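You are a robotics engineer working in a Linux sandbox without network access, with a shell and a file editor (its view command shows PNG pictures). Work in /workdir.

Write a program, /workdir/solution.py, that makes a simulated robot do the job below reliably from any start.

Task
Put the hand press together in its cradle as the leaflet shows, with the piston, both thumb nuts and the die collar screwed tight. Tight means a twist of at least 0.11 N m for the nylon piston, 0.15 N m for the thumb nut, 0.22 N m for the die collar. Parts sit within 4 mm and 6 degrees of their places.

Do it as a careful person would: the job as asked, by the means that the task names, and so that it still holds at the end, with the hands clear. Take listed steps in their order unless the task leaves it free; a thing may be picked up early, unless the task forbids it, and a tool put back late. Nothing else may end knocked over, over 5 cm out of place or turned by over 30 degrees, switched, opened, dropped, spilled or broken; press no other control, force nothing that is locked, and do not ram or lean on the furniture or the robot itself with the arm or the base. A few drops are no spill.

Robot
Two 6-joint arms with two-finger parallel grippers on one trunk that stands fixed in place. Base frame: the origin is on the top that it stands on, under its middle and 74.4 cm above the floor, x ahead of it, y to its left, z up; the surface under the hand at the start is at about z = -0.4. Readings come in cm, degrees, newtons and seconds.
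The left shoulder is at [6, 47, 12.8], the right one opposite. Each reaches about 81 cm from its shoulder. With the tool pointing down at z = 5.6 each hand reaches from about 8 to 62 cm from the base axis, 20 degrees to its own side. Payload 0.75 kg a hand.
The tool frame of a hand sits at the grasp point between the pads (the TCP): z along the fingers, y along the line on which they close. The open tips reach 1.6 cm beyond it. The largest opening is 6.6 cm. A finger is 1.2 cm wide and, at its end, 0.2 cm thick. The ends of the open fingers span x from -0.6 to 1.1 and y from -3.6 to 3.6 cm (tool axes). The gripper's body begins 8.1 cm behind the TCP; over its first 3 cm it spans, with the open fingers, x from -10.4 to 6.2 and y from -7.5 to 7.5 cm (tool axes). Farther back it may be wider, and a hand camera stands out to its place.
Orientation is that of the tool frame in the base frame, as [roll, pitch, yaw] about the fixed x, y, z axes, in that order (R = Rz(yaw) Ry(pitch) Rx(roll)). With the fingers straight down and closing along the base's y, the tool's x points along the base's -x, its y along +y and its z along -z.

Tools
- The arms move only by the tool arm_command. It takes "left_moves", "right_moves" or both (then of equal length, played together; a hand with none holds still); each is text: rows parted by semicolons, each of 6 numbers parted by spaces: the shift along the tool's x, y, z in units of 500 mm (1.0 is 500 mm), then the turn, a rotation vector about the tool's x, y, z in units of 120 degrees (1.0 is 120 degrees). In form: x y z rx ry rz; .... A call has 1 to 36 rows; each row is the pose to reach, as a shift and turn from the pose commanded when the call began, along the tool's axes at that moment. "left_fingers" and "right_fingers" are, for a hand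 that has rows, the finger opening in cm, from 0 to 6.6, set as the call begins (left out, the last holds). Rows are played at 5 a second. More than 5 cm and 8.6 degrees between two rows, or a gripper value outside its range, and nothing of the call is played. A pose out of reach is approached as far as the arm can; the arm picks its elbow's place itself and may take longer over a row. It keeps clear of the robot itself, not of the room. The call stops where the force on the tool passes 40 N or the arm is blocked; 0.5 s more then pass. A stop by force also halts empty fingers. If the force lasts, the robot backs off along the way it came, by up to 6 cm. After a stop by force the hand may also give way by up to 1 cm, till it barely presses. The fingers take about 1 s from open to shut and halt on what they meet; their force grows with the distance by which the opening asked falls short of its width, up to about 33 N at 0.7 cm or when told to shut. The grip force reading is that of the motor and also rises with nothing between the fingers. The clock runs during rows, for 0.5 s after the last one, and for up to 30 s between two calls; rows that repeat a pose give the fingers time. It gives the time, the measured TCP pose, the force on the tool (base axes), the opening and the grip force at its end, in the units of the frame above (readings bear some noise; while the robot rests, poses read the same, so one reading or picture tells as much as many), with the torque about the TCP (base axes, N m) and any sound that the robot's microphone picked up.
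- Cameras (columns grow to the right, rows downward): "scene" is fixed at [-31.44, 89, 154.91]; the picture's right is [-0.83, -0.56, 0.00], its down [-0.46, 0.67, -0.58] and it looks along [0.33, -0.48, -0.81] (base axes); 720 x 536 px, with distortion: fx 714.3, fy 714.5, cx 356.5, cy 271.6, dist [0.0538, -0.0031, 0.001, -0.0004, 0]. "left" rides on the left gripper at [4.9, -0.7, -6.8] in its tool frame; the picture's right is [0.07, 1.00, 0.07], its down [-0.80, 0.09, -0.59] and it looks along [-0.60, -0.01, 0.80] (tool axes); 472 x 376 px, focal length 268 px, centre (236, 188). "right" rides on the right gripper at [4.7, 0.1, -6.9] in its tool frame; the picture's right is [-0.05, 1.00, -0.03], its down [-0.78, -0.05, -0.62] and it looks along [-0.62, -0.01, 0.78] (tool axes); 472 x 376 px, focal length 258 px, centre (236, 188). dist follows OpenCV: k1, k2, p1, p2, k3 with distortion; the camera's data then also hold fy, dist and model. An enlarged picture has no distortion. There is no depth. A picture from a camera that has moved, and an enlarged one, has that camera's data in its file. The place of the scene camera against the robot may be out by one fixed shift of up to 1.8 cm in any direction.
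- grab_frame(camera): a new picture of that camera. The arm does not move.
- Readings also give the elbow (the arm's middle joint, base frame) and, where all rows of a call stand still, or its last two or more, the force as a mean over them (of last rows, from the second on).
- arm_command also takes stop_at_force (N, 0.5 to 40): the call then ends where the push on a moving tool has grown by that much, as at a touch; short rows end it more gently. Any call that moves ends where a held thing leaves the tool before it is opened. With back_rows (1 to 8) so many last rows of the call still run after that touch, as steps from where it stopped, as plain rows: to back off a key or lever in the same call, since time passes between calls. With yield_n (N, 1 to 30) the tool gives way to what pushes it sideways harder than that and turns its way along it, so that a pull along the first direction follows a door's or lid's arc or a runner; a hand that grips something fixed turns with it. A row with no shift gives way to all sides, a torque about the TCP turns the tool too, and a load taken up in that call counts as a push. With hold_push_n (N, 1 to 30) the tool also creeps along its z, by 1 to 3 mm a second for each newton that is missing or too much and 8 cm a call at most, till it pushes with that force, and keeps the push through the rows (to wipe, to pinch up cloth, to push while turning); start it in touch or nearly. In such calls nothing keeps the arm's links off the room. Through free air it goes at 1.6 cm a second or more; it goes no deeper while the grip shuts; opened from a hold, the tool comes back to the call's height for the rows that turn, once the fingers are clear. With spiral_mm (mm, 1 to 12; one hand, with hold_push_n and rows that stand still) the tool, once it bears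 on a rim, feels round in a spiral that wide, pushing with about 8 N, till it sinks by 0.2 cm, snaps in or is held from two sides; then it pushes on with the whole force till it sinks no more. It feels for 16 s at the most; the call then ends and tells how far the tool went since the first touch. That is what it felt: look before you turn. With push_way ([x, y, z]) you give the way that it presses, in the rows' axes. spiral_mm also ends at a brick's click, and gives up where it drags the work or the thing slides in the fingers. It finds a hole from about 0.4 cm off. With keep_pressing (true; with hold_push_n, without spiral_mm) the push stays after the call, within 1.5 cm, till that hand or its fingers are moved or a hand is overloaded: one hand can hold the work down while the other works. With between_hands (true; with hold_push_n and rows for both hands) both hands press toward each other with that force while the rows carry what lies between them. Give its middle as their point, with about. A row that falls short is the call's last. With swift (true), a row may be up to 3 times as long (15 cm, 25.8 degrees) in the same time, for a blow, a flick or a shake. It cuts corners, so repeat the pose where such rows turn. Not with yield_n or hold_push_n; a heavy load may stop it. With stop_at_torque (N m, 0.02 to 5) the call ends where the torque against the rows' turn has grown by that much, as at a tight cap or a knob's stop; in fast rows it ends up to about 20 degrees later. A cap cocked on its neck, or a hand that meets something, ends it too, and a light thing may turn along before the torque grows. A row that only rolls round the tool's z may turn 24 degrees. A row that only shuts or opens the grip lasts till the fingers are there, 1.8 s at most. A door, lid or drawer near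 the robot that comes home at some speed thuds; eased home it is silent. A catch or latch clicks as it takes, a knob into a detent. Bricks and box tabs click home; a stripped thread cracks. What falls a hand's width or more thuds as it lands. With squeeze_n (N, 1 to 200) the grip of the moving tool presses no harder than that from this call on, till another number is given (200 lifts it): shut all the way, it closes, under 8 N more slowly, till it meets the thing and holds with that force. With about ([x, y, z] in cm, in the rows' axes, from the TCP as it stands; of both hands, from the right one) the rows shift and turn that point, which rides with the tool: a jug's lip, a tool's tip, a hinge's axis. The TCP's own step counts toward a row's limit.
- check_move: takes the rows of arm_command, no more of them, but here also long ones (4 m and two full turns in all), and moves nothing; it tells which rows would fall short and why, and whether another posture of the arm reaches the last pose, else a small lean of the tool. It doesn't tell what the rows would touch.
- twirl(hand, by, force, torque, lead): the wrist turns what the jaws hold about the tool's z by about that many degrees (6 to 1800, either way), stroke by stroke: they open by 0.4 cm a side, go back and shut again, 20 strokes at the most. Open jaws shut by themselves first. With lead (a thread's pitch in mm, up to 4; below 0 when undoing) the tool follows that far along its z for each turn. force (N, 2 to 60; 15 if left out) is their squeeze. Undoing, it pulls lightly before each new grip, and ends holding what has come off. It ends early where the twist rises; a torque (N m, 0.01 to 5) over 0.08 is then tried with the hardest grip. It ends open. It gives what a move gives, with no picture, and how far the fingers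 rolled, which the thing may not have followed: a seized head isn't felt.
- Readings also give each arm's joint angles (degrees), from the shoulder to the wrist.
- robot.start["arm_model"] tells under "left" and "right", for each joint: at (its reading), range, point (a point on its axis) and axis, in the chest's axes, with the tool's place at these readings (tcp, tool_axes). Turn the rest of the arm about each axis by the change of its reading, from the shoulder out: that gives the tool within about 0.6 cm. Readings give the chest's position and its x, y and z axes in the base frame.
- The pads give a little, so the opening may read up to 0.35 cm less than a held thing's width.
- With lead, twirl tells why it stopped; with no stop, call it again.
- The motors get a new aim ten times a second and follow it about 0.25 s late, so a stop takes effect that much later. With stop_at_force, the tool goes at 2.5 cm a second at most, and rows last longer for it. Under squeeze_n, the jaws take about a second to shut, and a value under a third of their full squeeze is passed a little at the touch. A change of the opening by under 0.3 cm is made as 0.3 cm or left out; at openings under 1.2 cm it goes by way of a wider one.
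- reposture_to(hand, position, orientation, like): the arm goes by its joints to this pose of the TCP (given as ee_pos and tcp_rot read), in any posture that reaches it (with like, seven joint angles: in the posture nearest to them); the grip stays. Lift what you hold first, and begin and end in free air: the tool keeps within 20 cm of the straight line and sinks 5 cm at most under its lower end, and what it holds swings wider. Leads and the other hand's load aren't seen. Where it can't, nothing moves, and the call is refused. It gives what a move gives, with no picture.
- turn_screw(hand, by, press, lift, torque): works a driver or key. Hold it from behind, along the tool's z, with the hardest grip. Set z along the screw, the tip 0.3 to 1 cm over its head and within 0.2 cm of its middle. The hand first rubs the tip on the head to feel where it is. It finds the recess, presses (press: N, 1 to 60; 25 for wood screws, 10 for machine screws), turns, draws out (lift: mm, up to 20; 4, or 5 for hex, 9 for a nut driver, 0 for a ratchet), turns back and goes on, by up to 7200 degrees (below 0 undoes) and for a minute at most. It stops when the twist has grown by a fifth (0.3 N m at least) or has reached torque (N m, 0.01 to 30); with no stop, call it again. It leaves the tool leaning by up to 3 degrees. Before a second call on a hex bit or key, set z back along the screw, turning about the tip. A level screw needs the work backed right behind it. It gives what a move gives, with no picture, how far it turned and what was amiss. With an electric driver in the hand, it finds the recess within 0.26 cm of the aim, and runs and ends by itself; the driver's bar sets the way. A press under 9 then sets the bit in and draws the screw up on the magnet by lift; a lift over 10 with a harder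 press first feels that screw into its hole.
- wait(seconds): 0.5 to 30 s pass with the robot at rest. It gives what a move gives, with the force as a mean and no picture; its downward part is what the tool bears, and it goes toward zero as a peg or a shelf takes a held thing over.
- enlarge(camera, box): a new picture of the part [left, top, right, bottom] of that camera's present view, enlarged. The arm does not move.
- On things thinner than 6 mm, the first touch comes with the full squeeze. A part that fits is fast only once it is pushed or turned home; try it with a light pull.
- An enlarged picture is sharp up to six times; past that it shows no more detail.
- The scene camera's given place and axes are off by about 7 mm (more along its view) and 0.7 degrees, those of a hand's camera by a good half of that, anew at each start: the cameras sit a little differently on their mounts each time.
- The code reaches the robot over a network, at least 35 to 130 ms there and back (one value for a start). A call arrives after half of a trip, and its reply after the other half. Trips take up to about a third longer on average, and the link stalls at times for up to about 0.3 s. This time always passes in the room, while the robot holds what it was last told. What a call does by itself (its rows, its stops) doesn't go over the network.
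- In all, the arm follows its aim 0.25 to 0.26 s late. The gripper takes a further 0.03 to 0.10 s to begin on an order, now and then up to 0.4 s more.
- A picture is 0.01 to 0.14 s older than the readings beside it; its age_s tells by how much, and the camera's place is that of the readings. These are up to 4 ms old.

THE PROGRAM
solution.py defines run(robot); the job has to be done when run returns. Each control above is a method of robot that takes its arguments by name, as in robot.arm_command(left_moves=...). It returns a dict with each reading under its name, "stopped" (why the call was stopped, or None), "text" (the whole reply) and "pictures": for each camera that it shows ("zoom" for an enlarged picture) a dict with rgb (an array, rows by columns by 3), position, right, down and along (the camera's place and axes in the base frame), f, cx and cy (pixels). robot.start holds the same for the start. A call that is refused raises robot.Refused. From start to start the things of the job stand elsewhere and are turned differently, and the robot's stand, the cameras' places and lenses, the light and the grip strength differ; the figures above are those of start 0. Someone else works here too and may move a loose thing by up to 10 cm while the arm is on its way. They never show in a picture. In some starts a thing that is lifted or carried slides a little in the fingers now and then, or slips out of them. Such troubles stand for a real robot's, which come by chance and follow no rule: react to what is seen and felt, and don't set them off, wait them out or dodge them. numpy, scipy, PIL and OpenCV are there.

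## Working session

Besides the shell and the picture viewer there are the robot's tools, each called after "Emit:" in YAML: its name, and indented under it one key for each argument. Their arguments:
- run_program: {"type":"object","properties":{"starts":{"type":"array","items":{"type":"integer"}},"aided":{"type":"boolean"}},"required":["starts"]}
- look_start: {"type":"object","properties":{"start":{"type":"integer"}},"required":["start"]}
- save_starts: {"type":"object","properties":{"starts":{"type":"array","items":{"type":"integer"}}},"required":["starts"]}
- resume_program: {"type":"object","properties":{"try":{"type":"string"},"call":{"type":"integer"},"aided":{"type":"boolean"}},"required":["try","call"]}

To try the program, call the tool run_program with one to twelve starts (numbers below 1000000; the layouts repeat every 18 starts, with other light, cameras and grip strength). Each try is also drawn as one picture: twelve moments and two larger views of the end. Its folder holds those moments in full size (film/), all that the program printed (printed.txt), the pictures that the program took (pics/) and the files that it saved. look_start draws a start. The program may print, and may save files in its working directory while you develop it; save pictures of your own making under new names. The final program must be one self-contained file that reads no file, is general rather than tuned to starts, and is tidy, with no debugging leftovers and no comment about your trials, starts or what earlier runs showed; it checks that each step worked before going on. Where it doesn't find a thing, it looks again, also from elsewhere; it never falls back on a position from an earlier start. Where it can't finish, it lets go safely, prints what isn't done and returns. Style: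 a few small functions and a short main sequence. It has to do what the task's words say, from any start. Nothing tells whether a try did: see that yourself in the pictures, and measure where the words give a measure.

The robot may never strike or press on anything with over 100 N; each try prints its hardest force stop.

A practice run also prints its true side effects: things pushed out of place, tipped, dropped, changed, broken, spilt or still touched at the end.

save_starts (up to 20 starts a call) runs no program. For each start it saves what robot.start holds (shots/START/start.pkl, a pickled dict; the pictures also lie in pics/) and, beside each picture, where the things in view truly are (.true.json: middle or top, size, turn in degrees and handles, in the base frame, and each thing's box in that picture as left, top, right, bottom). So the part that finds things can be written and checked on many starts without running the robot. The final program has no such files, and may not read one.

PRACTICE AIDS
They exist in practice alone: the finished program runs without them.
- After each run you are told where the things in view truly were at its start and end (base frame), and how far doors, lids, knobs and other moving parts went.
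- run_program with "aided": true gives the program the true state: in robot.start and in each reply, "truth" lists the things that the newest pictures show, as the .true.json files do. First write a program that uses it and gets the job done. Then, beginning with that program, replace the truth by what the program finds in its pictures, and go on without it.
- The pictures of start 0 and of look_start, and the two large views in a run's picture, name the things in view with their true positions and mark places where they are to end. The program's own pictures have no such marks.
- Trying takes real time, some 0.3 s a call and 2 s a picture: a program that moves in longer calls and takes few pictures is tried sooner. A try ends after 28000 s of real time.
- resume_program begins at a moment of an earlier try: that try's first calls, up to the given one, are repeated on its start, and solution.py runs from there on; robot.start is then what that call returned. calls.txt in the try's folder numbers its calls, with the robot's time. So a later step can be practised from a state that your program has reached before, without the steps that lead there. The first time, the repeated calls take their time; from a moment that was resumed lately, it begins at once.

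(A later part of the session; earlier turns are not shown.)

```bash
cd /workdir && cat src/75_handling.py src/80_assembly.py
```

```text
# ---------------------------------------------------------------- handling

def check_load(arm):
    """Measures how the part sits in the hand, and returns by how much that has changed."""
    part = arm.load
    if arm.opening < width(part) - 0.6:
        raise Trouble(f"the {part.name} is not in the {arm.side} hand")
    view, pad = arm.view_of(part), arm.tool @ pose((PAD_X, 0, GRIPS[part.name][2]))
    seen = fit(part, [view], [0.15, 0.05, 0.1, 0.7, 4, 1, 0.001], [0.6, 0.4, 0.2, 0.15, 0.15], frame=pad)
    change = norm(seen.pose[:3, 3] - part.pose[:3, 3])
    part.pose, part.match, arm.held = seen.pose, seen.match, inv(arm.tool) @ seen.pose
    return change


def sink(arm, depth, give=0.7):
    """Slowly straight down, by this much or till the tool is held up; then takes the pressure off."""
    start, lag = arm.tool[2, 3], 0
    while (left := depth - start + arm.tool[2, 3]) > 0.05 and lag < give and arm.push < 31:
        before, step = arm.tool, np.clip(left, 0.15, 0.6)
        arm.follow(line(before, raised(before, -step), 0.2))
        lag += step - before[2, 3] + arm.tool[2, 3]
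    if lag > 0.4:
        arm.move(raised(arm.tool, lag), pace=0.8)


def home_in(arm, target, tip, tolerance=0.05):
    """Comes down to a tool pose, again and again with a corrected aim, till this point of the tool is in place."""
    start = moved(target, 2 * UP + unit(np.cross(UP, target[:3, 3] - arm.pivots[0])))
    run_up = [start] * 2 + line(start, raised(target, 1.6), 0.3) + line(raised(target, 1.6), target, 0.2)
    arm.move(raised(target, 0.6), pace=0.4)
    arm.move(target, pace=0.2)
    for attempt in range(10):
        miss, turn = apply(arm.tool, tip) - apply(target, tip), rotvec(arm.tool @ inv(target))
        if max(norm(miss[:2]), abs(miss[2]) / 5, abs(turn[2]) / 10) < tolerance * (1 + attempt / 10):
            return
        arm.follow([moved(target, miss * (0.7 if attempt else 0), turn / 2, apply(target, tip))] + run_up)


def pick(bench, arm, part, grip):
    tool = part.pose @ grip
    go(bench, arm, raised(tool, HOVER + 2))
    arm.grip(width(part) + 1)
    arm.settle(raised(tool, HOVER), 0.2)
    arm.move(raised(tool, 1), pace=0.4)
    arm.settle(raised(tool, 0.8), 0.12)
    sink(arm, arm.tool[2, 3] - tool[2, 3])
    if gap(arm.tool, tool) > 0.5:
        raise Trouble(f"the fingers did not get round the {part.name}")
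    arm.grip(0)
    arm.load, arm.held = part, inv(arm.tool) @ part.pose
    arm.held[1, 3] -= (arm.held @ grip)[1, 3]
    withdraw(bench, arm)
    check_load(arm)


def release(bench, arm):
    part, arm.load = arm.load, None
    arm.grip(max(arm.opening, width(part)) + 0.8)
    withdraw(bench, arm)


def set_down(bench, arm, taker, suits):
    """Leaves the part in the hand on the bare bench."""
    part = arm.load
    place = free_place(bench, arm, taker, part, inv(arm.held), suits)
    if place is None:
        raise Trouble(f"there is no place for the {part.name}")
    go(bench, arm, raised(place @ inv(arm.held), HOVER + 0.5))
    check_load(arm)
    arm.move(raised(place @ inv(arm.held), 1), pace=0.4)
    sink(arm, part.pose[2, 3] - place[2, 3] + 0.4)
    release(bench, arm)
    if tilt(place) < 45:
        upright = resting(part.name, part.size, rz(heading(part.pose[:3, 0])), bench.table).pose
        part.pose = moved(upright, part.middle * (1, 1, 0))


def lower(bench, arm, step, nudge):
    """Tries to bring the part in the hand down onto its seat, and tells whether it went on."""
    seats = ranked(step.seats(), lambda seat: seat_strain(bench, arm, step, seat, inv(arm.held)))
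    if not seats:
        raise Trouble(f"the {step.part.name} sits too awkwardly in the hand")
    aim = moved(seats[0], np.r_[nudge, step.entry + 0.4])
    go(bench, arm, raised(aim @ inv(arm.held), HOVER - 0.4))
    check_load(arm)
    home_in(arm, aim @ inv(arm.held), arm.held[:3, 3])
    if check_load(arm) > 0.1:
        return False
    for height in sorted({max(step.entry - 1.5, step.rest), step.rest}, reverse=True):
        sink(arm, step.height() - height + 0.15)
        check_load(arm)
        if step.height() > height + 0.35:
            return False
    return True


def ease_on(arm):
    """Circles with a loose grip, so that a tight hole finds the rim under it."""
    arm.grip(0, squeeze=4)
    arm.follow([moved(arm.tool, 0.4 * np.sin(np.pi * k / 32) * rz(45 * k)[:, 0]) for k in range(33)])


def mount(bench, arm, step):
    for nudge in ((0, 0), (0, 0), (0.13, 0), (-0.13, 0), (0, 0.13), (0, -0.13)):
        if lower(bench, arm, step, nudge):
            if step.push_fit:
                ease_on(arm)
            release(bench, arm)
            step.part.pose = min((raised(seat, step.rest) for seat in step.seats()), key=lambda T: gap(T, step.part.pose))
            return
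    raise Trouble(f"the {step.part.name} does not go on")


def press_home(bench, arm, step):
    """Pushes the bar down with a fingertip on either side of the barrel."""
    bar = step.part
    yaw = arm.bearing(bar.middle) + wrapped(heading(bar.pose[:3, 1]) - arm.bearing(bar.middle), 180)
    tool = pose(bar.outer((0, 0, BAR)), rz(yaw) @ DOWN) @ pose((-PAD_X, 0, -2))
    go(bench, arm, raised(tool, 2))
    home_in(arm, tool, (PAD_X, 0, 1.6), 0.08)
    sink(arm, step.height() + 0.8, give=8)


def tighten(arm, need):
    """Turns on slowly with the hardest grip, and tells whether the twist rose past what is needed."""
    arm.roll(5.9, pace=3)
    idle, twists = arm.twist, []
    arm.grip(0)
    for _ in range(12):
        arm.roll(5.9, pace=3)
        twists.append(arm.twist - idle)
        if twists[-1] > 1.4 * need + 0.04:
            return True
    return np.median(twists[-5:]) > 1.15 * need


def screw(bench, arm, step):
    """Runs the part down its thread stroke by stroke with a light grip, then tightens it."""
    part, (_, place, depth) = step.part, GRIPS[step.part.name]
    centre = part.outer(place) + UP * (depth - step.height())
    first, last = -155, 155
    if step.offset[0]:
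        facing_barrel = wrapped(arm.bearing(centre) - heading(step.base.middle - centre))
        first, last = max(first, facing_barrel - 105), min(last, facing_barrel + 105)
    tool = pose(centre, rz(arm.bearing(centre) - first) @ DOWN)
    height = step.height()
    go(bench, arm, raised(tool, height + HOVER + 3.5 * bool(step.offset[0])))
    arm.grip(width(part) + 0.8)
    arm.move(raised(tool, height + 1.5), pace=0.5)
    while height > -0.5:
        arm.settle(raised(tool, max(height, 0)), 0.1)
        if height <= 0 and tighten(arm, step.torque):
            arm.grip(width(part) + 0.8)
            return
        arm.grip(0, squeeze=6)
        height -= step.pitch * (last - arm.wrist) / 360
        arm.roll(last - arm.wrist, pace=15)
        arm.grip(width(part) + 0.8)
        arm.roll(first - arm.wrist)
    raise Trouble(f"the {part.name} does not come tight")


# ---------------------------------------------------------------- the job

class Step:
    """A part and its seat, which lies at an offset on a base.

    Coming down, the part first touches at the height `entry` above its seat and stops by itself at `rest`.
    """

    def __init__(self, part, base, offset, entry, rest=0.0, pitch=0.0, torque=0.0, push_fit=False):
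        self.part, self.base, self.offset = part, base, np.array(offset)
        self.entry, self.rest = entry * part.size, rest * part.size
        self.pitch, self.torque, self.push_fit = pitch, torque, push_fit

    def seats(self):
        """The seated pose, in each of the turns that come to the same."""
        place = self.base.outer(self.offset + UP * self.entry / self.base.size) - UP * self.entry
        turns = range(0, 360, 30 if self.part.name in ROUND else 180)
        return [pose(place, rz(heading(self.base.pose[:3, 0]) + turn)) for turn in turns]

    def height(self):
        return self.part.pose[2, 3] - self.seats()[0][2, 3]

    def within(self, height):
        """Whether the part sits squarely over its seat, no higher than this."""
        T = inv(self.seats()[0]) @ self.part.pose
        square = tilt(T) < 6 if self.part.name in ROUND else tilt(T) < 3 and abs(wrapped(heading(T[:3, 0]), 180)) < 1.3
        return square and norm(T[:2, 3]) < 0.3 and -0.3 < T[2, 3] < height


def leaflet_steps(bench):
    cradle, dark, pale, barrel, piston, collar, nut, other_nut, die = bench.parts
    return [Step(pale, cradle, (0, 0, 4.16), entry=4.92),
            Step(piston, pale, (0, 0, BAR), entry=1.26, rest=0.37, pitch=0.11, torque=0.11),
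            Step(barrel, pale, (0, 0, BAR + 1.32), entry=5.3),
            Step(dark, barrel, (0, 0, 0.33), entry=5.91, rest=5.7, push_fit=True),
            Step(nut, barrel, (STUD_X, 0, BAR + 0.33), entry=1.18, rest=0.55, pitch=0.1, torque=0.15),
            Step(other_nut, barrel, (-STUD_X, 0, BAR + 0.33), entry=1.18, rest=0.55, pitch=0.1, torque=0.15),
            Step(die, barrel, (0, 0, 5.75), entry=0.49, rest=0.2),
            Step(collar, barrel, (0, 0, 5.25), entry=1.9, rest=0.45, pitch=0.15, torque=0.22)]


def stage(bench, arm, builder, step):
    """Sets the part where the builder can take it or, failing that, where it can be stood up."""
    part = step.part

    def suits(T):
        if tilt(T) < 45:
            return all(mounting_grip(bench, builder, step, raised(T, height)) is not None for height in (4, 0))
        return any(tilt(resting_poses(bench, part, G)[0][1]) < 45 for G in staging_grips(bench, arm, part, T)[:1])

    find(bench, arm, part)
    for grip in staging_grips(bench, arm, part, part.pose)[:6]:
        if free_place(bench, arm, builder, part, grip, suits) is not None:
            pick(bench, arm, part, grip)
            set_down(bench, arm, builder, suits)
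            return
    raise Trouble(f"there is no way to take hold of the {part.name}")


def fetch(bench, step):
    """Brings the part to its seat or, where no one grip does that, to a better place on the bench."""
    part, arms = step.part, bench.nearest_arms(step.part)
    builder = next((arm for spare in (3, 0) for arm in arms for grip in grips(part)
                    if can_mount(bench, arm, step, grip, spare)), None)
    if builder is None:
        raise Trouble(f"neither arm reaches the seat of the {part.name}")
    if mounting_grip(bench, builder, step, part.pose) is None:
        stage(bench, arms[0], builder, step)
        return
    find(bench, builder, step.base)
    find(bench, builder, part)
    grip = mounting_grip(bench, builder, step, part.pose)
    if grip is not None:
        pick(bench, builder, part, grip)
        mount(bench, builder, step)


def finish(bench, step):
    """Presses or screws home a part that has been started, and tells whether it is then seen in its seat."""
    over = pose(step.part.middle + UP * (step.part.shape.half[2] + 4), DOWN)
    arm = bench.active if bench.active and bench.active.solve(over) is not None else bench.nearest_arms(step.part)[0]
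    find(bench, arm, step.base, step.part)
    if step.within(step.rest + 0.35) and (step.pitch or step.push_fit):
        (screw if step.pitch else press_home)(bench, arm, step)
        step.part.pose = raised(step.part.pose, -step.height())
        find(bench, arm, step.base, step.part)
    return step.within(0.2)


def empty_hands(bench):
    """Sets down whatever a hand still holds."""
    for arm in bench.arms:
        if arm.load:
            arm.grip(0)
            if arm.opening > 0.5:
                set_down(bench, arm, arm, lambda T: True)
            else:
                arm.load.pose[2, 3] = bench.table
                release(bench, arm)


def install(bench, step, troubles):
    for _ in range(12):
        try:
            empty_hands(bench)
            if not step.within(step.rest + 0.35):
                fetch(bench, step)
            if step.within(step.rest + 0.35) and finish(bench, step):
                bench.press.append(step.part)
                return
        except troubles as trouble:
            print(f"{step.part.name}: {trouble}")
    raise Trouble(f"the {step.part.name} could not be fitted")


def run(robot):
    bench, troubles = Bench(robot), (Trouble, robot.Refused)
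    try:
        survey(bench)
        for step in leaflet_steps(bench):
            install(bench, step, troubles)
        print("The press is put together.")
    except troubles as trouble:
        left = [part.name for part in bench.parts if part not in bench.press]
        print(f"Stopped, as {trouble}. Not fitted: {', '.join(left) or 'all parts'}.")
    if bench.active:
        empty_hands(bench)
        park(bench, bench.active)
```

```bash
cd /workdir && cat dev/trace.py dev/data.py dev/see.py dev/fake.py dev/fakeall.sh mk.sh build.py
```

```text
# ---- development tracing (appended to the build; not part of the final program)
import pickle as _pk, time as _time, os as _os, types as _types, traceback as _tb
np.set_printoptions(precision=2,suppress=True,linewidth=220)
_S=_types.SimpleNamespace(n=0,t=0,k=0,bench=None,truth=[],t0=_time.time(),robot=None)
def _v6(T): return np.r_[T[:3,3],rotvec(T)]
def _say(*a): print('%4d %5.0f'%(_S.n,_S.t),*a,flush=True)
class _Proxy:
    def __init__(s,r,start=None): s._r=r; s.start=start or r.start; s.Refused=r.Refused
    def __getattr__(s,name):
        def call(**k):
            r=getattr(s._r,name)(**k); _S.n+=1; _S.t=r.get('t',_S.t)
            if r.get('truth'): _S.truth=r['truth']
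            x=[l for l in r['text'].split('\n') if any(w in l.lower() for w in('sound','heard','short','reach','thud','crack','click'))]
            if x and name!='enlarge': _say('      TEXT',' | '.join(x)[:200])
            return r
        return call
_WORD={'pale bar':'pale','dark bar':'dark','barrel':'barrel','die':'steel','piston':'piston','nut':'nut','collar':'collar','cradle':'cradle'}
def _true(th):
    ts=[t for t in _S.truth if _WORD.get(th.name,'?') in t['name']]
    if not ts: return ''
    t=min(ts,key=lambda t:norm(th.middle-t['centre'])); return 'true d%s tilt %s yaw %s'%(np.round(th.middle-t['centre'],1),t['tilt'],t['yaw'])
def _pack(v):
    return dict(side=v.arm.side,jpg=cv2.imencode('.jpg',v.rgb,[cv2.IMWRITE_JPEG_QUALITY,96,cv2.IMWRITE_JPEG_SAMPLING_FACTOR,cv2.IMWRITE_JPEG_SAMPLING_FACTOR_444])[1],**{k:getattr(v,k) for k in('joints','opening','read','lens')})
def _state():
    b=_S.bench; f=lambda L:[(t.name,t.pose.copy(),t.size,t.match) for t in L]
    return dict(n=_S.n,t=_S.t,errors=[a.errors for a in b.arms],table=b.table,fixtures=f(b.fixtures),parts=f(b.parts),press=[b.parts.index(p) for p in b.press],
                active=b.active and b.arms.index(b.active),loads=[(a.load and b.parts.index(a.load),a.held) for a in b.arms],truth=_S.truth)
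_LOG=[0,0]
def _dump(kind,**d):
    blob=_pk.dumps(dict(kind=kind,**d)); _LOG[1]+=len(blob)
    if _LOG[1]>30e6: _LOG[:]=_LOG[0]+1,len(blob)
    open('log%d.pkl'%_LOG[0],'ab').write(blob)
def _wrap(name):
    def deco(f):
        old=globals()[name]; globals()[name]=lambda *a,**k:f(old,*a,**k)
    return deco
_view_of=Arm.view_of
def _vo(arm,th): _S.view=_view_of(arm,th); return _S.view
Arm.view_of=_vo
@_wrap('scan')
def _(old,b,*a):
    _S.bench=b; v=old(b,*a); _dump('scan',views=[_pack(x) for x in v],state=_state()); _say('scan',len(v)); return v
@_wrap('survey')
def _(old,b):
    _S.bench=b
    if _RESUME:
        st=_RESUME; _S.n=st['n']; b.table=st['table']; b.fixtures,b.parts=([Thing(*a) for a in st[k]] for k in('fixtures','parts')); b.press=[b.parts[k] for k in st['press']]
        b.active=None if st['active'] is None else b.arms[st['active']]
        for a,e,(l,h) in zip(b.arms,st['errors'],st['loads']): a.errors=e; a.take(_S.now); a.load=None if l is None else b.parts[l]; a.held=h
        return
    old(b); _say('survey table %.2f size %.3f real %.0f'%(b.table,b.parts[0].size,_time.time()-_S.t0),' | '.join('%s %.2f (%.0f,%.0f) t%.0f'%(t.name[:4],t.match,*t.middle[:2],tilt(t.pose)) for t in b.parts+b.fixtures[2:]))
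@_wrap('measured')
def _(old,b,th,views):
    st=_state(); r=old(b,th,views); _dump('measured',views=[_pack(x) for x in views],state=st,index=b.parts.index(th),result=(r.pose,r.match))
    _say('   see',b.active.side[0],th.name,len(views),'m%.2f'%r.match,'at',r.middle,'moved',r.middle-th.middle,'tilt %.1f'%tilt(r.pose),_true(r)); return r
@_wrap('check_load')
def _(old,*a):
    arm=a[-1]; st=_state(); h=arm.held; r=old(*a); _dump('load',views=[_pack(_S.view)],state=st,index=_S.bench.parts.index(arm.load),result=(arm.load.pose,arm.load.match))
    _say('   hand',arm.load.name,'m%.2f'%arm.load.match,'open %.2f'%(arm.opening-width(arm.load)),'shift',apply(arm.held,arm.load.shape.middle)-apply(h,arm.load.shape.middle),'turn',np.round(rotvec(arm.held@inv(h)),1),_true(arm.load)); return r
@_wrap('home_in')
def _(old,arm,T,tip,*a):
    n=_S.n; r=old(arm,T,tip,*a); _say('   home',_S.n-n-2,apply(arm.tool,tip)-apply(T,tip),np.round(rotvec(arm.tool@inv(T)),1),'elbow %.0f'%arm.joints[2]); return r
@_wrap('sink')
def _(old,arm,d,*a,**k):
    T=arm.tool; r=old(arm,d,*a,**k); _say('   sink %.2f'%d,arm.tool[:3,3]-T[:3,3],'push %.0f'%arm.push); return r
@_wrap('pick')
def _(old,b,arm,part,G):
    _say(' pick',arm.side,part.name,'lean %.0f'%(180-tilt(G)),'strain %.1f'%strain(b,arm,part,part.pose@G)); return old(b,arm,part,G)
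@_wrap('set_down')
def _(old,b,arm,*a):
    p=arm.load; old(b,arm,*a); _say(' set down',p.name,p.middle)
@_wrap('lower')
def _(old,b,arm,step,*a):
    r=old(b,arm,step,*a); _say(' lower',step.part.name,r,'height %.2f'%step.height()); return r
@_wrap('tighten')
def _(old,arm,need):
    tw=[]; roll=arm.roll
    def r(*a,**k): roll(*a,**k); tw.append(arm.twist)
    arm.roll=r
    try: res=old(arm,need)
    finally: del arm.roll
    _say(' tighten',res,np.array(tw)); return res
@_wrap('finish')
def _(old,b,step):
    r=old(b,step); T=inv(step.seats()[0])@step.part.pose; _say(' finish',step.part.name,r,T[:3,3],'tilt %.1f yaw %.1f'%(tilt(T),wrapped(heading(T[:3,0]),180))); return r
for _n in('screw','press_home'):
    @_wrap(_n)
    def _(old,b,arm,step):
        T=inv(step.seats()[0])@step.part.pose; _say(' begun',step.part.name,T[:3,3],'tilt %.1f yaw %.1f'%(tilt(T),wrapped(heading(T[:3,0]),180))); return old(b,arm,step)
@_wrap('empty_hands')
def _(old,b):
    _dump('state',state=_state()); _say('attempt'); return old(b)
@_wrap('seek')
def _(old,b,th,**k):
    old(b,th,**k); _say(' seek',th.name,th.middle,'tilt %.0f'%tilt(th.pose))
@_wrap('install')
def _(old,b,step,*a):
    if step.part in b.press: return
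    if _S.k>=_STEPS: raise Trouble('dev stop')
    _S.k+=1; _say('=====',step.part.name,'real %.0f'%(_time.time()-_S.t0)); return old(b,step,*a)
def _events(folder):
    import glob
    for f in sorted(glob.glob(folder+'/log*.pkl')):
        with open(f,'rb') as h:
            while h.peek(1): yield _pk.load(h)
_run=run; _RESUME=None; _STEPS=99; _FROM=None
def run(robot):
    global _RESUME
    start=None
    if _FROM:
        ev=[e for e in _events('/workdir/runs/'+_FROM[0]) if e['kind'] in('start','state')]; start=ev[0]['start']; _RESUME=[e['state'] for e in ev[1:] if e['state']['n']==_FROM[1]][0]
        _S.now=robot.wait(seconds=.5); _RESUME['n']+=1
    p=_Proxy(robot,start); _dump('start',start=p.start)
    try: _run(p)
    except Exception: _tb.print_exc()
    _say('end real %.0f cpu %.0f'%(_time.time()-_S.t0,_time.process_time()))
import sys,glob,pickle,types,os,time
sys.path.insert(0,'/workdir/dev')
from sol import *
from show import sheet
np.set_printoptions(precision=2,suppress=True,linewidth=220)
NAMES={'pale press bar':'pale bar','dark press bar':'dark bar','brass barrel':'barrel','steel die':'die','nylon piston':'piston','thumb nut':'nut','die collar':'collar','press cradle':'cradle'}
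def truth(n):
    import json
    out=[]
    for k in (n%18,n%18+18):
      for c in ('scene','right','left'):
        for t in json.load(open(f'/workdir/shots/{k}/pics/000_{c}.true.json'))['things']:
            if not any(o['name']==t['name'] and norm(np.subtract(o['centre'],t['centre']))<.5 for o in out): out.append(t)
    for t in out: t['kind']=NAMES.get(t['name'])
    return out
def survey(n,cal=True):
    st,log=pickle.load(open(glob.glob(f'/workdir/runs/00[78]_start{n}/log.pkl')[0],'rb'))
    rb=types.SimpleNamespace(start=st); arms={s:Arm(rb,s) for s in('right','left')}; views=[]; z=None
    if cal:
        x,z=pickle.load(open(f'/workdir/dev/cal/{n}.pkl','rb'))
        for s in arms: arms[s].errors=x[s]
    for k,p in enumerate(log):
        if n<117 and k==0: continue
        a=arms[p['side']]; a.joints=p['q']; a.opening=p['opening']; views.append(View(a,p,p['rgb']))
    return arms,views,z
def true_things(n,dz=0):
    out=[]; tr=truth(n); s=[t['size'][0]/31.2 for t in tr if t['kind']=='cradle'][0]
    for t in tr:
        if t['kind']: out.append((t,s))
    return out
def draw(view,things,k=1,col=(0,255,255),im=None,occl=True):
    if im is None: im=cv2.resize(view.rgb,None,fx=k,fy=k,interpolation=cv2.INTER_CUBIC)
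    for th in things:
        P=th.edges(view,[o for o in things if o is not th] if occl else [])[0]
        for u in view.project(P): cv2.circle(im,tuple(int(a) for a in ((u+.5)*k-.5)*16),16,col,-1,cv2.LINE_AA,4)
    return im
def crop(view,things,size=240,pad=1.3):
    th=things[0]; u=view.project(th.outer(th.shape.corners)); c=(u.min(0)+u.max(0))/2; h=(u.max(0)-u.min(0)).max()/2*pad; k=size/2/h
    M=np.array([[k,0,size/2-k*c[0]],[0,k,size/2-k*c[1]]]); im=cv2.warpAffine(view.rgb,M,(size,size),flags=cv2.INTER_CUBIC)
    for t in things:
        for p in view.project(t.edges(view,[o for o in things if o is not t])[0]): cv2.circle(im,tuple(int(a) for a in (M@np.r_[p,1])*16),14,(0,255,255),-1,cv2.LINE_AA,4)
    return im
def load_views(run,n):
    st=pickle.load(open(f'/workdir/dev/cal/start{n}.pkl','rb')); x,z=pickle.load(open(f'/workdir/dev/cal/{n}.pkl','rb'))
    arms={s:Arm(types.SimpleNamespace(start=st),s) for s in x}
    for s in x: arms[s].errors=x[s]
    out=[]
    for d in pickle.load(open(f'/workdir/runs/{run}_start{n}/views.pkl','rb')):
        v=View.__new__(View); v.__dict__.update(d); v.arm=arms[d['side']]; v.locate(); out.append(v)
    return arms,out,z,{a[0]:Thing(*a) for a in pickle.load(open(f'/workdir/dev/cal/things{n}.pkl','rb'))}
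def v6(T): return np.r_[T[:3,3],rotvec(T)]
def events(run):
    for f in sorted(glob.glob(f'/workdir/runs/{run}*/log*.pkl')):
        with open(f,'rb') as h:
            while h.peek(1): yield pickle.load(h)
class Log:
    def __init__(s,run):
        s.ev=list(events(run)); s.start=s.ev[0]['start']; s.run=run
    def bench(s,e):
        b=Bench(types.SimpleNamespace(start=s.start)); st=e['state']; b.table=st['table']; b.fixtures,b.parts=([Thing(*a) for a in st[k]] for k in('fixtures','parts')); b.press=[b.parts[k] for k in st['press']]
        b.active=None if st['active'] is None else b.arms[st['active']]
        for a,x,(l,h) in zip(b.arms,st['errors'],st['loads']): a.errors=x; a.load=None if l is None else b.parts[l]; a.held=h
        return b
    def views(s,e,b):
        out=[]
        for d in e['views']:
            v=View.__new__(View); v.__dict__.update(d); v.rgb=cv2.imdecode(d['jpg'],1); v.arm=[a for a in b.arms if a.side==d['side']][0]; v.locate(); out.append(v)
        return out
    def get(s,n,name=None,kind=('measured','load','scan')):
        e=[e for e in s.ev if e['kind'] in kind and e['state']['n']==n-(e['kind']=='load')*(4 if 'bar' in e['state']['parts'][e['index']][0].split() else 1) and (name is None or e['state']['parts'][e['index']][0]==name)][0] if name else [e for e in s.ev if e['kind']=='scan' and e['state']['n']==n][0]
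        return s.open(e)
    def open(s,e):
        b=s.bench(e); return e,b,s.views(e,b),b.parts[e['index']] if 'index' in e else None
from data import *
# see.py run n name [run n name ...]
ims=[]; a=sys.argv[1:]
for run,n,name in zip(a[::3],a[1::3],a[2::3]):
    e,b,views,th=Log(run).get(int(n),name); r=th.at(e['result'][0])
    ims+=[crop(v,[r],400,1.25) for v in views]
sheet(ims,'/tmp/a.png',3)
"""kinematic fake: tests the planner only"""
import sys,pickle,time,types; sys.path.insert(0,'/workdir/dev')
import sol; from sol import *
np.set_printoptions(precision=1,suppress=True,linewidth=200)
class Refused(Exception): pass
class Fake:
    Refused=Refused
    def __init__(s):
        s.start=pickle.load(open('/workdir/dev/cal/start108.pkl','rb')); s.t=0; s.calls=0
        s.k={a:Arm(s,a) for a in('left','right')}; s.open={'left':6.6,'right':6.6}
    def reply(s):
        r=dict(stopped=None,t=s.t)
        for a,k in s.k.items():
            T=k.chain(k.joints)[0]; q=np.zeros(7); q[JOINTS]=k.joints
            r.update({a+'_ee_pos':T[:3,3],a+'_tcp_rot':Rotation.from_matrix(T[:3,:3]).as_euler('xyz',degrees=True),a+'_joint angles':q,a+'_opening':s.open[a],a+'_ft_force':[0,0,0],a+'_torque':np.zeros(3)})
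        return r
    def arm_command(s,**o):
        a='left' if 'left_moves' in o else 'right'; k=s.k[a]; T0=k.chain(k.joints)[0]; prev=np.eye(4); rows=o[a+'_moves'].split(';'); s.calls+=1
        assert len(rows)<=36,len(rows)
        if a+'_fingers' in o: s.open[a]=o[a+'_fingers'] or s.width
        for row in rows:
            v=np.array(row.split(),float); S=pose(v[:3]*50,rot(v[3:]*120)); D=inv(prev)@S; prev=S; w=rotvec(D)
            assert norm(D[:3,3])<5 and norm(w)<(24 if norm(w[:2])<.01 else 8.6),(D[:3,3],w)
            target=T0@S; q=k.joints.copy()
            for _ in range(30):
                T,axes,piv=k.chain(q); miss=np.r_[target[:3,3]-T[:3,3],.3*rotvec(target@inv(T))]
                if norm(miss)<.002: break
                J=np.r_[np.radians(np.cross(axes,T[:3,3]-piv)).T,.3*axes.T]; st=np.linalg.solve(J.T@J+1e-4*np.eye(6),J.T@miss); q=np.clip(q+st*min(1,10/abs(st).max()),*k.limits.T)
            if norm(miss)>.1: print('      SHORT',a,target[:3,3],miss,q)
            k.joints=q; s.t+=.2
        s.t+=.6
        return s.reply()
def world(n):
    th=[Thing(*a) for a in pickle.load(open(f'/workdir/dev/cal/things{n}.pkl','rb'))]; x,z=pickle.load(open(f'/workdir/dev/cal/{n}.pkl','rb'))
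    if n==116: th[-2].pose=moved(resting('die',th[0].size,rz(0)@ry(36),z).pose,[44.8,-14.1,0])
    return th,x,z
def play(n,change=None,verbose=False):
    th,x,z=world(n); rb=Fake(); log=[]
    if change: change(th,z)
    def survey(b):
        for a in b.arms: a.errors=x[a.side]; a.take(rb.reply()); park(b,a)
        b.table=z; b.parts=[t for t in th if t.name not in('board','leaflet')]; b.press=b.parts[:1]
        dark,pale=b.parts[1].pose,b.parts[2].pose; along=dark[:3,0]+pale[:3,0]*np.sign(dark[:3,0]@pale[:3,0])
        b.fixtures=[Thing("robot",pose(UP*z),1),Thing("rack",pose(np.r_[(dark+pale)[:2,3]/2,z],rz(heading(along))),1)]+[t for t in th if t.name in('board','leaflet')]
    def measured(b,t,views):
        if len(views)<2: log.append(f'({len(views)} views of {t.name})')
        if t.name=='die' and t.middle[2]>9: t.pose=raised(t.pose,-.1)
        return Thing(t.name,t.pose,t.size,1. if views else 0)
    def pick_(b,arm,part,G):
        rb.width=width(part); log.append('%s:%s'%(arm.side[0].upper(),part.name[:4])+('/%.0f'%(180-tilt(G)) if tilt(G)<179 else '')+(' s%.1f'%c if (c:=strain(b,arm,part,part.pose@G))>3 else '')); O['pick'](b,arm,part,G)
    def set_down_(b,arm,*a):
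        p=arm.load; O['set_down'](b,arm,*a); log.append('>(%.0f,%.0f)'%tuple(p.middle[:2])+('t%.0f'%tilt(p.pose) if tilt(p.pose)>5 else ''))
    def crossing_(b,arm,target):
        A,B=O['crossing'](b,arm,target); r=b.room(arm,*line(arm.tool,A,1),*arm.route(*(arm.solve(T,0)+arm.errors[:6] for T in(A,B))),*line(B,target,1))
        if r<.9: log.append('[room %.1f %s->%s]'%(r,arm.tool[:3,3],target[:3,3]))
        return A,B
    sol.survey=survey; sol.measured=measured; sol.check_load=lambda arm:0; sol.tighten=lambda a,n:True; Arm.view_of=lambda a,t:None; sol.pick=pick_; sol.set_down=set_down_; sol.crossing=crossing_
    sol.print=lambda *a:log.append('\n    !! '+' '.join(map(str,a))) if 'together' not in a[0] else log.append('OK')
    t=time.time(); sol.run(rb); print(f'L{n%18} t{rb.t:.0f} c{rb.calls} cpu{time.time()-t:.0f}',' '.join(log),flush=True)
O={k:getattr(sol,k) for k in('pick','set_down','crossing')}
if __name__=='__main__':
    for n in map(int,sys.argv[1:]): play(108+n)
cd /workdir; python3 build.py; cd dev; export OMP_NUM_THREADS=1; (python3 fake.py 0 1 2 3 4 5 6 7 8 2>&1| uniq > /tmp/a.txt &  python3 fake.py 9 10 11 12 13 14 15 16 17 2>&1| uniq > /tmp/b.txt; wait); cat /tmp/a.txt /tmp/b.txt | cut -c1-600
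#!/bin/bash
# ./mk.sh ['python lines']  -> solution.py = src + dev/trace.py + lines   (e.g. "_STEPS=2; _FROM=('031_start126',412)")
cd /workdir; (cat dev/trace.py; echo "$1") > /tmp/extra.py; python3 build.py /tmp/extra.py
import glob,sys
src=''.join(open(f).read() for f in sorted(glob.glob('/workdir/src/*.py')))
extra=open(sys.argv[1]).read() if len(sys.argv)>1 else ''
open('/workdir/dev/sol.py','w').write(src)
if len(sys.argv)>1 or 'def run(' in src: open('/workdir/solution.py','w').write(src.rstrip()+'\n'+('\n\n'+extra if extra else ''))
```

```bash
cd /workdir && cat runs/031_start130/printed.txt | cut -c1-200 | head -150
```

```text
 158   165 scan 30
 158   165 survey table -0.09 size 0.987 real 206 crad 0.71 (31,-21) t0 | dark 0.67 (34,19) t0 | pale 0.71 (23,17) t0 | barr 0.75 (44,-47) t0 | pist 0.86 (35,-56) t95 | coll 0.85 (56,-57) t3 | nut 0.7
 158   165 ===== pale bar real 206
 158   165 attempt
 173   204    see l pale bar 3 m0.72 at [23.07 17.25  3.3 ] moved [-0.02 -0.04  0.13] tilt 1.1 true d[0.3 0.3 0.1] tilt 0 yaw 103.0
 173   204  pick left pale bar lean 0 strain 0.2
 181   219    sink 0.78 [-0.03 -0.   -0.77] push 3
 188   223    hand pale bar m0.59 open 0.17 shift [-0.09  0.03  0.03] turn [ 0.4 -0.4 -0. ] true d[0.4 0.1 0.1] tilt 1 yaw 103.0
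 195   229    hand pale bar m0.66 open 0.17 shift [0.   0.02 0.02] turn [ 0.5 -0.2 -0.1] true d[0.3 0.2 0.1] tilt 15 yaw 99.0
 200   238    sink 1.68 [ 0.02 -0.02 -1.77] push 3
 204   243  set down pale bar [15.03 -9.2   1.14]
 204   243 attempt
 224   264    see r cradle 3 m0.75 at [ 31.06 -20.66   4.47] moved [-0.01  0.02  0.04] tilt 0.2 true d[0.3 0.1 0.1] tilt 0 yaw -75.0
 241   276    see r pale bar 3 m0.73 at [15.18 -9.74  1.1 ] moved [ 0.15 -0.54 -0.04] tilt 0.3 true d[ 0.3  0.2 -0.1] tilt 0 yaw 99.0
 241   276  pick right pale bar lean 0 strain 5.4
 259   300    sink 0.81 [ 0.06  0.18 -0.8 ] push -1
 266   304    hand pale bar m0.55 open 0.14 shift [-0.   -0.04  0.04] turn [-0.   0.4  0.3] true d[ 0.3  0.2 -0.1] tilt 1 yaw 99.0
 273   317    hand pale bar m0.74 open 0.14 shift [-0.13 -0.01  0.01] turn [ 0.1 -0.  -0.1] true d[ 0.3  0.2 -0.1] tilt 2 yaw -76.0
 278   333    home 3 [-0.05 -0.02  0.11] [-0.2 -0.  -0. ] elbow 115
 282   333    hand pale bar m0.76 open 0.14 shift [-0.02  0.01  0.05] turn [-0.2  0.2 -0.1] true d[ 0.2  0.2 -0.1] tilt 1 yaw -75.0
 286   339    sink 2.11 [ 0.06  0.03 -2.11] push 2
 290   339    hand pale bar m0.70 open 0.14 shift [ 0.09 -0.01 -0.02] turn [-0.3  0.1  0.1] true d[ 0.2  0.2 -0.1] tilt 1 yaw -75.0
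 296   348    sink 3.38 [ 0.01 -0.   -3.39] push 5
 300   348    hand pale bar m0.81 open 0.14 shift [ 0.05  0.02 -0.09] turn [-0.1 -0.4 -0. ] true d[ 0.3  0.1 -0. ] tilt 0 yaw -75.0
 300   348  lower pale bar True height -0.05
 330   365    see r cradle 3 m0.73 at [ 31.05 -20.65   4.5 ] moved [-0.01  0.01  0.04] tilt 0.3 true d[0.3 0.2 0.1] tilt 0 yaw -75.0
 330   365    see r pale bar 3 m0.85 at [ 31.04 -20.76   5.26] moved [-0.03 -0.1  -0.07] tilt 0.5 true d[ 0.2  0.1 -0. ] tilt 0 yaw -75.0
 330   365  finish pale bar True [-0.09  0.04 -0.11] tilt 0.5 yaw 0.1
 330   365 ===== piston real 384
 330   365 attempt
 336   376    see r piston 3 m0.70 at [ 35.01 -55.71   2.12] moved [-0.01  0.02  0.05] tilt 95.6 true d[0.2 0.1 0. ] tilt 96 yaw 0.0
 336   376  pick right piston lean 65 strain 2.1
 344   391    sink 0.74 [ 0.02 -0.05 -0.87] push 3
 347   395    hand piston m0.70 open -0.19 shift [0.05 0.   0.04] turn [-0.  -0.9  0.4] true d[0.2 0.1 0.1] tilt 98 yaw -3.0
 352   406    hand piston m0.61 open -0.19 shift [-0.08 -0.    0.04] turn [ 0.1  2.6 -0.1] true d[ 0.2  0.1 -0. ] tilt 1 yaw -97.0
 353   408       TEXT right hand out of reach, approached as far as the arm can: row 3 (row 3: the arm would meet the robot's body; short by 0.5 cm and 1.0 degrees)
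 354   409       TEXT right hand out of reach, approached as far as the arm can: row 2 (row 2: the arm would meet the robot's body; short by 0.4 cm and 0.0 degrees)
 355   410       TEXT right hand out of reach, approached as far as the arm can: row 2 (row 2: the arm would meet the robot's body; short by 0.4 cm and 0.0 degrees)
 356   411    sink 3.05 [-0.09  0.09  1.04] push -5
 357   412  set down piston [ 23.87 -38.88   3.18]
 357   412 attempt
 375   428    see r pale bar 3 m0.88 at [ 31.04 -20.77   5.26] moved [-0.   -0.01  0.  ] tilt 0.5 true d[ 0.2  0.1 -0. ] tilt 0 yaw -75.0
 382   438    see r piston 3 m0.59 at [ 23.95 -38.78   3.27] moved [0.08 0.1  0.09] tilt 0.1 true d[0.2 0.1 0.1] tilt 0 yaw -94.0
 382   438  pick right piston lean 0 strain 0.1
 389   450    sink 0.83 [ 0.1   0.05 -0.93] push 3
 393   454    hand piston m0.66 open -0.17 shift [-0.02  0.    0.07] turn [-0.1  0.2  0.1] true d[0.2 0.1 0. ] tilt 1 yaw -93.0
 397   460    hand piston m0.68 open -0.17 shift [ 0.   -0.02  0.01] turn [-0.1 -0.  -0. ] true d[ 0.3  0.1 -0. ] tilt 1 yaw -61.0
 401   472    home 2 [-0.05 -0.01  0.11] [ 0.1  0.1 -0. ] elbow 104
 402   472    hand piston m0.67 open -0.17 shift [ 0.02 -0.   -0.  ] turn [ 0.1 -0.   0. ] true d[ 0.3  0.1 -0. ] tilt 0 yaw -61.0
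 408   480    sink 1.54 [ 0.13  0.1  -1.33] push 3
 409   480    hand piston m0.70 open -0.17 shift [ 0.04  0.01 -0.12] turn [-0.2  1.1  0.1] true d[ 0.3  0.1 -0. ] tilt 0 yaw -61.0
 409   480  lower piston True height 0.54
 429   494    see r pale bar 3 m0.79 at [ 31.06 -20.73   5.21] moved [ 0.02  0.05 -0.05] tilt 0.7 true d[ 0.3  0.1 -0.1] tilt 0 yaw -75.0
 429   494    see r piston 3 m0.50 at [ 31.06 -20.72   9.13] moved [0.03 0.06 0.25] tilt 0.1 true d[0.3 0.1 0. ] tilt 0 yaw -61.0
 429   494  begun piston [-0.01  0.02  0.67] tilt 0.1 yaw 30.0
 481   625  tighten True [0.01 0.22]
 500   634    see r pale bar 3 m0.91 at [ 31.07 -20.69   5.21] moved [0.01 0.04 0.01] tilt 0.3 true d[ 0.3  0.1 -0.1] tilt 0 yaw -76.0
 500   634    see r piston 3 m0.68 at [ 31.07 -20.68   8.56] moved [0.02 0.04 0.1 ] tilt 0.0 true d[ 0.3  0.1 -0. ] tilt 0 yaw 33.0
 500   634  finish piston True [-0.01  0.01  0.09] tilt 0.0 yaw 32.9
 500   634 ===== barrel real 614
 500   634 attempt
 515   642    see r pale bar 3 m0.92 at [ 31.08 -20.69   5.23] moved [ 0.   -0.01  0.02] tilt 0.5 true d[ 0.3  0.1 -0.1] tilt 0 yaw -76.0
 522   652    see r barrel 3 m0.73 at [ 43.73 -46.73   3.83] moved [-0.03  0.02  0.12] tilt 0.1 true d[0.2 0.1 0. ] tilt 0 yaw -25.0
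 522   652  pick right barrel lean 0 strain 0.1
 536   671    sink 0.66 [-0.13 -0.02 -0.77] push -2
 539   674    hand barrel m0.76 open -0.07 shift [ 0.01  0.   -0.02] turn [ 0.  -0.3  0.6] true d[ 0.3  0.2 -0. ] tilt 1 yaw -25.0
 542   682    hand barrel m0.75 open -0.07 shift [-0.   -0.02 -0.03] turn [ 0.1 -0.1  0.1] true d[ 0.3  0.2 -0. ] tilt 2 yaw -76.0
 550   711    home 6 [ 0.03 -0.02 -0.07] [-0.1 -0.   0.2] elbow 99
 551   711    hand barrel m0.74 open -0.07 shift [0.02 0.   0.01] turn [0.  0.  0.1] true d[0.2 0.2 0.1] tilt 0 yaw -75.0
 555   716    sink 1.97 [-0.08  0.07 -1.97] push 1
 556   716    hand barrel m0.75 open -0.08 shift [-0.03 -0.02 -0.01] turn [-0.1 -0.4  1.4] true d[ 0.3  0.1 -0. ] tilt 0 yaw -77.0
 566   730    sink 3.75 [-0.03 -0.07 -3.7 ] push 1
 567   730    hand barrel m0.74 open -0.07 shift [ 0.02  0.02 -0.2 ] turn [ 0.3 -0.1  1.2] true d[ 0.2  0.1 -0. ] tilt 0 yaw -78.0
 567   730  lower barrel True height 0.10
 587   742    see r pale bar 3 m0.87 at [ 31.03 -20.69   5.26] moved [-0.04  0.    0.03] tilt 0.7 true d[ 0.2  0.1 -0. ] tilt 0 yaw -75.0
 587   742    see r barrel 3 m0.73 at [ 30.96 -20.69   9.68] moved [-0.06  0.02  0.09] tilt 0.1 true d[ 0.3  0.1 -0. ] tilt 0 yaw -78.0
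 587   742  finish barrel False [-0.03  0.01  0.06] tilt 0.1 yaw -2.9
 587   742 attempt
 602   749    see r pale bar 3 m0.88 at [ 31.05 -20.68   5.24] moved [ 0.01  0.01 -0.02] tilt 0.6 true d[ 0.2  0.1 -0.1] tilt 0 yaw -75.0
 608   756    see r barrel 3 m0.75 at [ 30.96 -20.69   9.65] moved [ 0.    0.   -0.03] tilt 0.0 true d[ 0.3  0.1 -0. ] tilt 0 yaw -78.0
 608   756  pick right barrel lean 0 strain 0.0
 615   767    sink 0.88 [ 0.05  0.07 -0.86] push 4
 618   772    hand barrel m0.80 open -0.07 shift [-0.08 -0.01 -0.02] turn [ 0.2 -3.2  2.9] true d[0.2 0.1 0. ] tilt 1 yaw -82.0
 620   773    hand barrel m0.80 open -0.07 shift [-0.   -0.04 -0.03] turn [ 0.2 -0.2  0.3] true d[0.3 0.1 0.1] tilt 1 yaw -76.0
 631   816    home 9 [-0.05  0.02 -0.07] [-0.1  0.1  0.1] elbow 95
 632   816    hand barrel m0.79 open -0.07 shift [ 0.02  0.04 -0.  ] turn [-0.2 -0.1  0.2] true d[0.3 0.1 0.1] tilt 0 yaw -75.0
 635   820    sink 1.98 [-0.22 -0.   -0.24] push -0
 636   820    hand barrel m0.79 open -0.07 shift [ 0.03 -0.04 -0.02] turn [0.1 1.4 0.2] true d[0.3 0.1 0.1] tilt 1 yaw -76.0
 636   820  lower barrel False height 5.34
 640   824    hand barrel m0.79 open -0.07 shift [-0.01  0.04  0.02] turn [-0.  -0.1  0.1] true d[ 0.3  0.1 -0. ] tilt 0 yaw -76.0
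 644   836    home 2 [0.01 0.01 0.16] [ 0.2 -0.5  0.2] elbow 96
 645   836    hand barrel m0.80 open -0.07 shift [-0.01 -0.    0.  ] turn [0.1 0.  0.1] true d[ 0.3  0.1 -0. ] tilt 0 yaw -75.0
 650   843    sink 2.20 [ 0.04 -0.08 -2.27] push 1
 651   843    hand barrel m0.80 open -0.07 shift [ 0.02 -0.03 -0.02] turn [ 0.  -0.  -0.2] true d[0.2 0.1 0. ] tilt 1 yaw -75.0
 661   856    sink 3.69 [ 0.06 -0.07 -3.52] push 1
 662   856    hand barrel m0.75 open -0.07 shift [ 0.01  0.03 -0.08] turn [-0.2  0.9  0.3] true d[ 0.3  0.2 -0. ] tilt 0 yaw -75.0
 662   856  lower barrel True height 0.09
 681   868    see r pale bar 3 m0.77 at [ 31.06 -20.8    5.19] moved [ 0.01 -0.11 -0.05] tilt 0.4 true d[ 0.3  0.1 -0.1] tilt 0 yaw -75.0
 681   868    see r barrel 3 m0.69 at [ 31.01 -20.84   9.67] moved [ 0.03 -0.14  0.06] tilt 0.2 true d[ 0.2  0.2 -0. ] tilt 0 yaw -75.0
 681   868  finish barrel True [ 0.03 -0.01  0.11] tilt 0.2 yaw -0.1
 681   868 ===== dark bar real 862
 681   868 attempt
 699   888    see l dark bar 3 m0.65 at [33.99 19.43  2.64] moved [ 0.02 -0.03  0.1 ] tilt 0.3 true d[0.4 0.2 0. ] tilt 0 yaw 107.0
 699   888  pick left dark bar lean 0 strain 0.2
 708   904    sink 0.88 [ 0.02  0.09 -1.08] push 4
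 715   908    hand dark bar m0.80 open 0.16 shift [-0.04  0.01  0.03] turn [ 0.4 -0.4  0. ] true d[ 0.4  0.2 -0.1] tilt 1 yaw 107.0
 722   916    hand dark bar m0.76 open 0.16 shift [-0.01  0.    0.02] turn [ 0.  0. -0.] true d[0.2 0.2 0.1] tilt 15 yaw 99.0
 727   924    sink 1.63 [ 0.01 -0.13 -1.65] push 2
 731   929  set down dark bar [15.04 -8.93  0.52]
 731   929 attempt
 742   949    see r barrel 3 m0.74 at [ 31.02 -20.83   9.67] moved [0.02 0.01 0.01] tilt 0.0 true d[ 0.2  0.2 -0. ] tilt 0 yaw -75.0
 760   962    see r dark bar 3 m0.66 at [15.2  -9.35  0.57] moved [ 0.16 -0.42  0.05] tilt 0.2 true d[ 0.2  0.2 -0. ] tilt 0 yaw 100.0
 760   962  pick right dark bar lean 0 strain 4.0
 770   980    sink 0.80 [ 0.13 -0.   -0.91] push 5
 777   985    hand dark bar m0.92 open 0.17 shift [ 0.   -0.07 -0.18] turn [-0.1 -0.8  0.4] true d[0.3 0.1 0. ] tilt 1 yaw 99.0
 783   991    hand dark bar m0.87 open 0.17 shift [0.03 0.02 0.01] turn [ 0.   0.1 -0.1] true d[ 0.3  0.1 -0. ] tilt 1 yaw 105.0
 788  1008    home 3 [-0.04 -0.   -0.06] [ 0.  -0.2 -0.3] elbow 110
 792  1008    hand dark bar m0.88 open 0.17 shift [-0.03 -0.02  0.03] turn [-0.1  0.2 -0. ] true d[ 0.3  0.1 -0. ] tilt 0 yaw 104.0
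 795  1012    sink 0.67 [ 0.09  0.04 -0.87] push 4
 799  1012    hand dark bar m0.88 open 0.17 shift [ 0.04  0.07 -0.37] turn [ 0.  -2.5 -0.2] true d[ 0.2  0.1 -0. ] tilt 2 yaw 105.0
 799  1012  lower dark bar True height 5.65
 821  1032    see r barrel 3 m0.00 at [ 31.02 -20.83   9.67] moved [0. 0. 0.] tilt 0.0 true d[ 0.2  0.2 -0. ] tilt 0 yaw -75.0
 821  1032    see r dark bar 3 m0.67 at [ 31.03 -20.85  13.16] moved [ 0.01 -0.02 -0.01] tilt 6.0 true d[0.2 0.1 0.1] tilt 6 yaw 104.0
 857  1070 scan 7
 857  1070  seek barrel [ 30.98 -20.87   9.7 ] tilt 1
dark bar: the barrel was not where it was expected
 857  1070 attempt
 863  1078    see r barrel 3 m0.00 at [ 30.98 -20.87   9.7 ] moved [0. 0. 0.] tilt 0.7 true d[0.2 0.1 0. ] tilt 0 yaw -75.0
1022  1245 scan 30
1022  1245  seek barrel [ 30.97 -20.85   9.71] tilt 0
dark bar: the barrel was not where it was expected
1022  1245 attempt
1030  1265    see r barrel 3 m0.00 at [ 30.97 -20.85   9.71] moved [0. 0. 0.] tilt 0.4 true d[0.2 0.1 0. ] tilt 0 yaw -75.0
1065  1298 scan 7
1065  1298  seek barrel [ 30.97 -20.86   9.7 ] tilt 1
dark bar: the barrel was not where it was expected
1065  1298 attempt
1071  1306    see r barrel 3 m0.00 at [ 30.97 -20.86   9.7 ] moved [0. 0. 0.] tilt 0.7 true d[0.2 0.1 0. ] tilt 0 yaw -75.0
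1230  1474 scan 30
1230  1474  seek barrel [ 30.98 -20.84   9.69] tilt 1
dark bar: the barrel was not where it was expected
1230  1474 attempt
1238  1494    see r barrel 3 m0.00 at [ 30.98 -20.84   9.69] moved [0. 0. 0.] tilt 0.5 true d[ 0.2  0.2 -0. ] tilt 0 yaw -75.0
1273  1527 scan 7
1273  1527  seek barrel [ 30.96 -20.86   9.7 ] tilt 1
dark bar: the barrel was not where it was expected
1273  1527 attempt
1279  1536    see r barrel 3 m0.00 at [ 30.96 -20.86   9.7 ] moved [0. 0. 0.] tilt 0.6 true d[0.2 0.1 0. ] tilt 0 yaw -75.0
1438  1702 scan 30
1438  1702  seek barrel [ 30.98 -20.84   9.71] tilt 0
```

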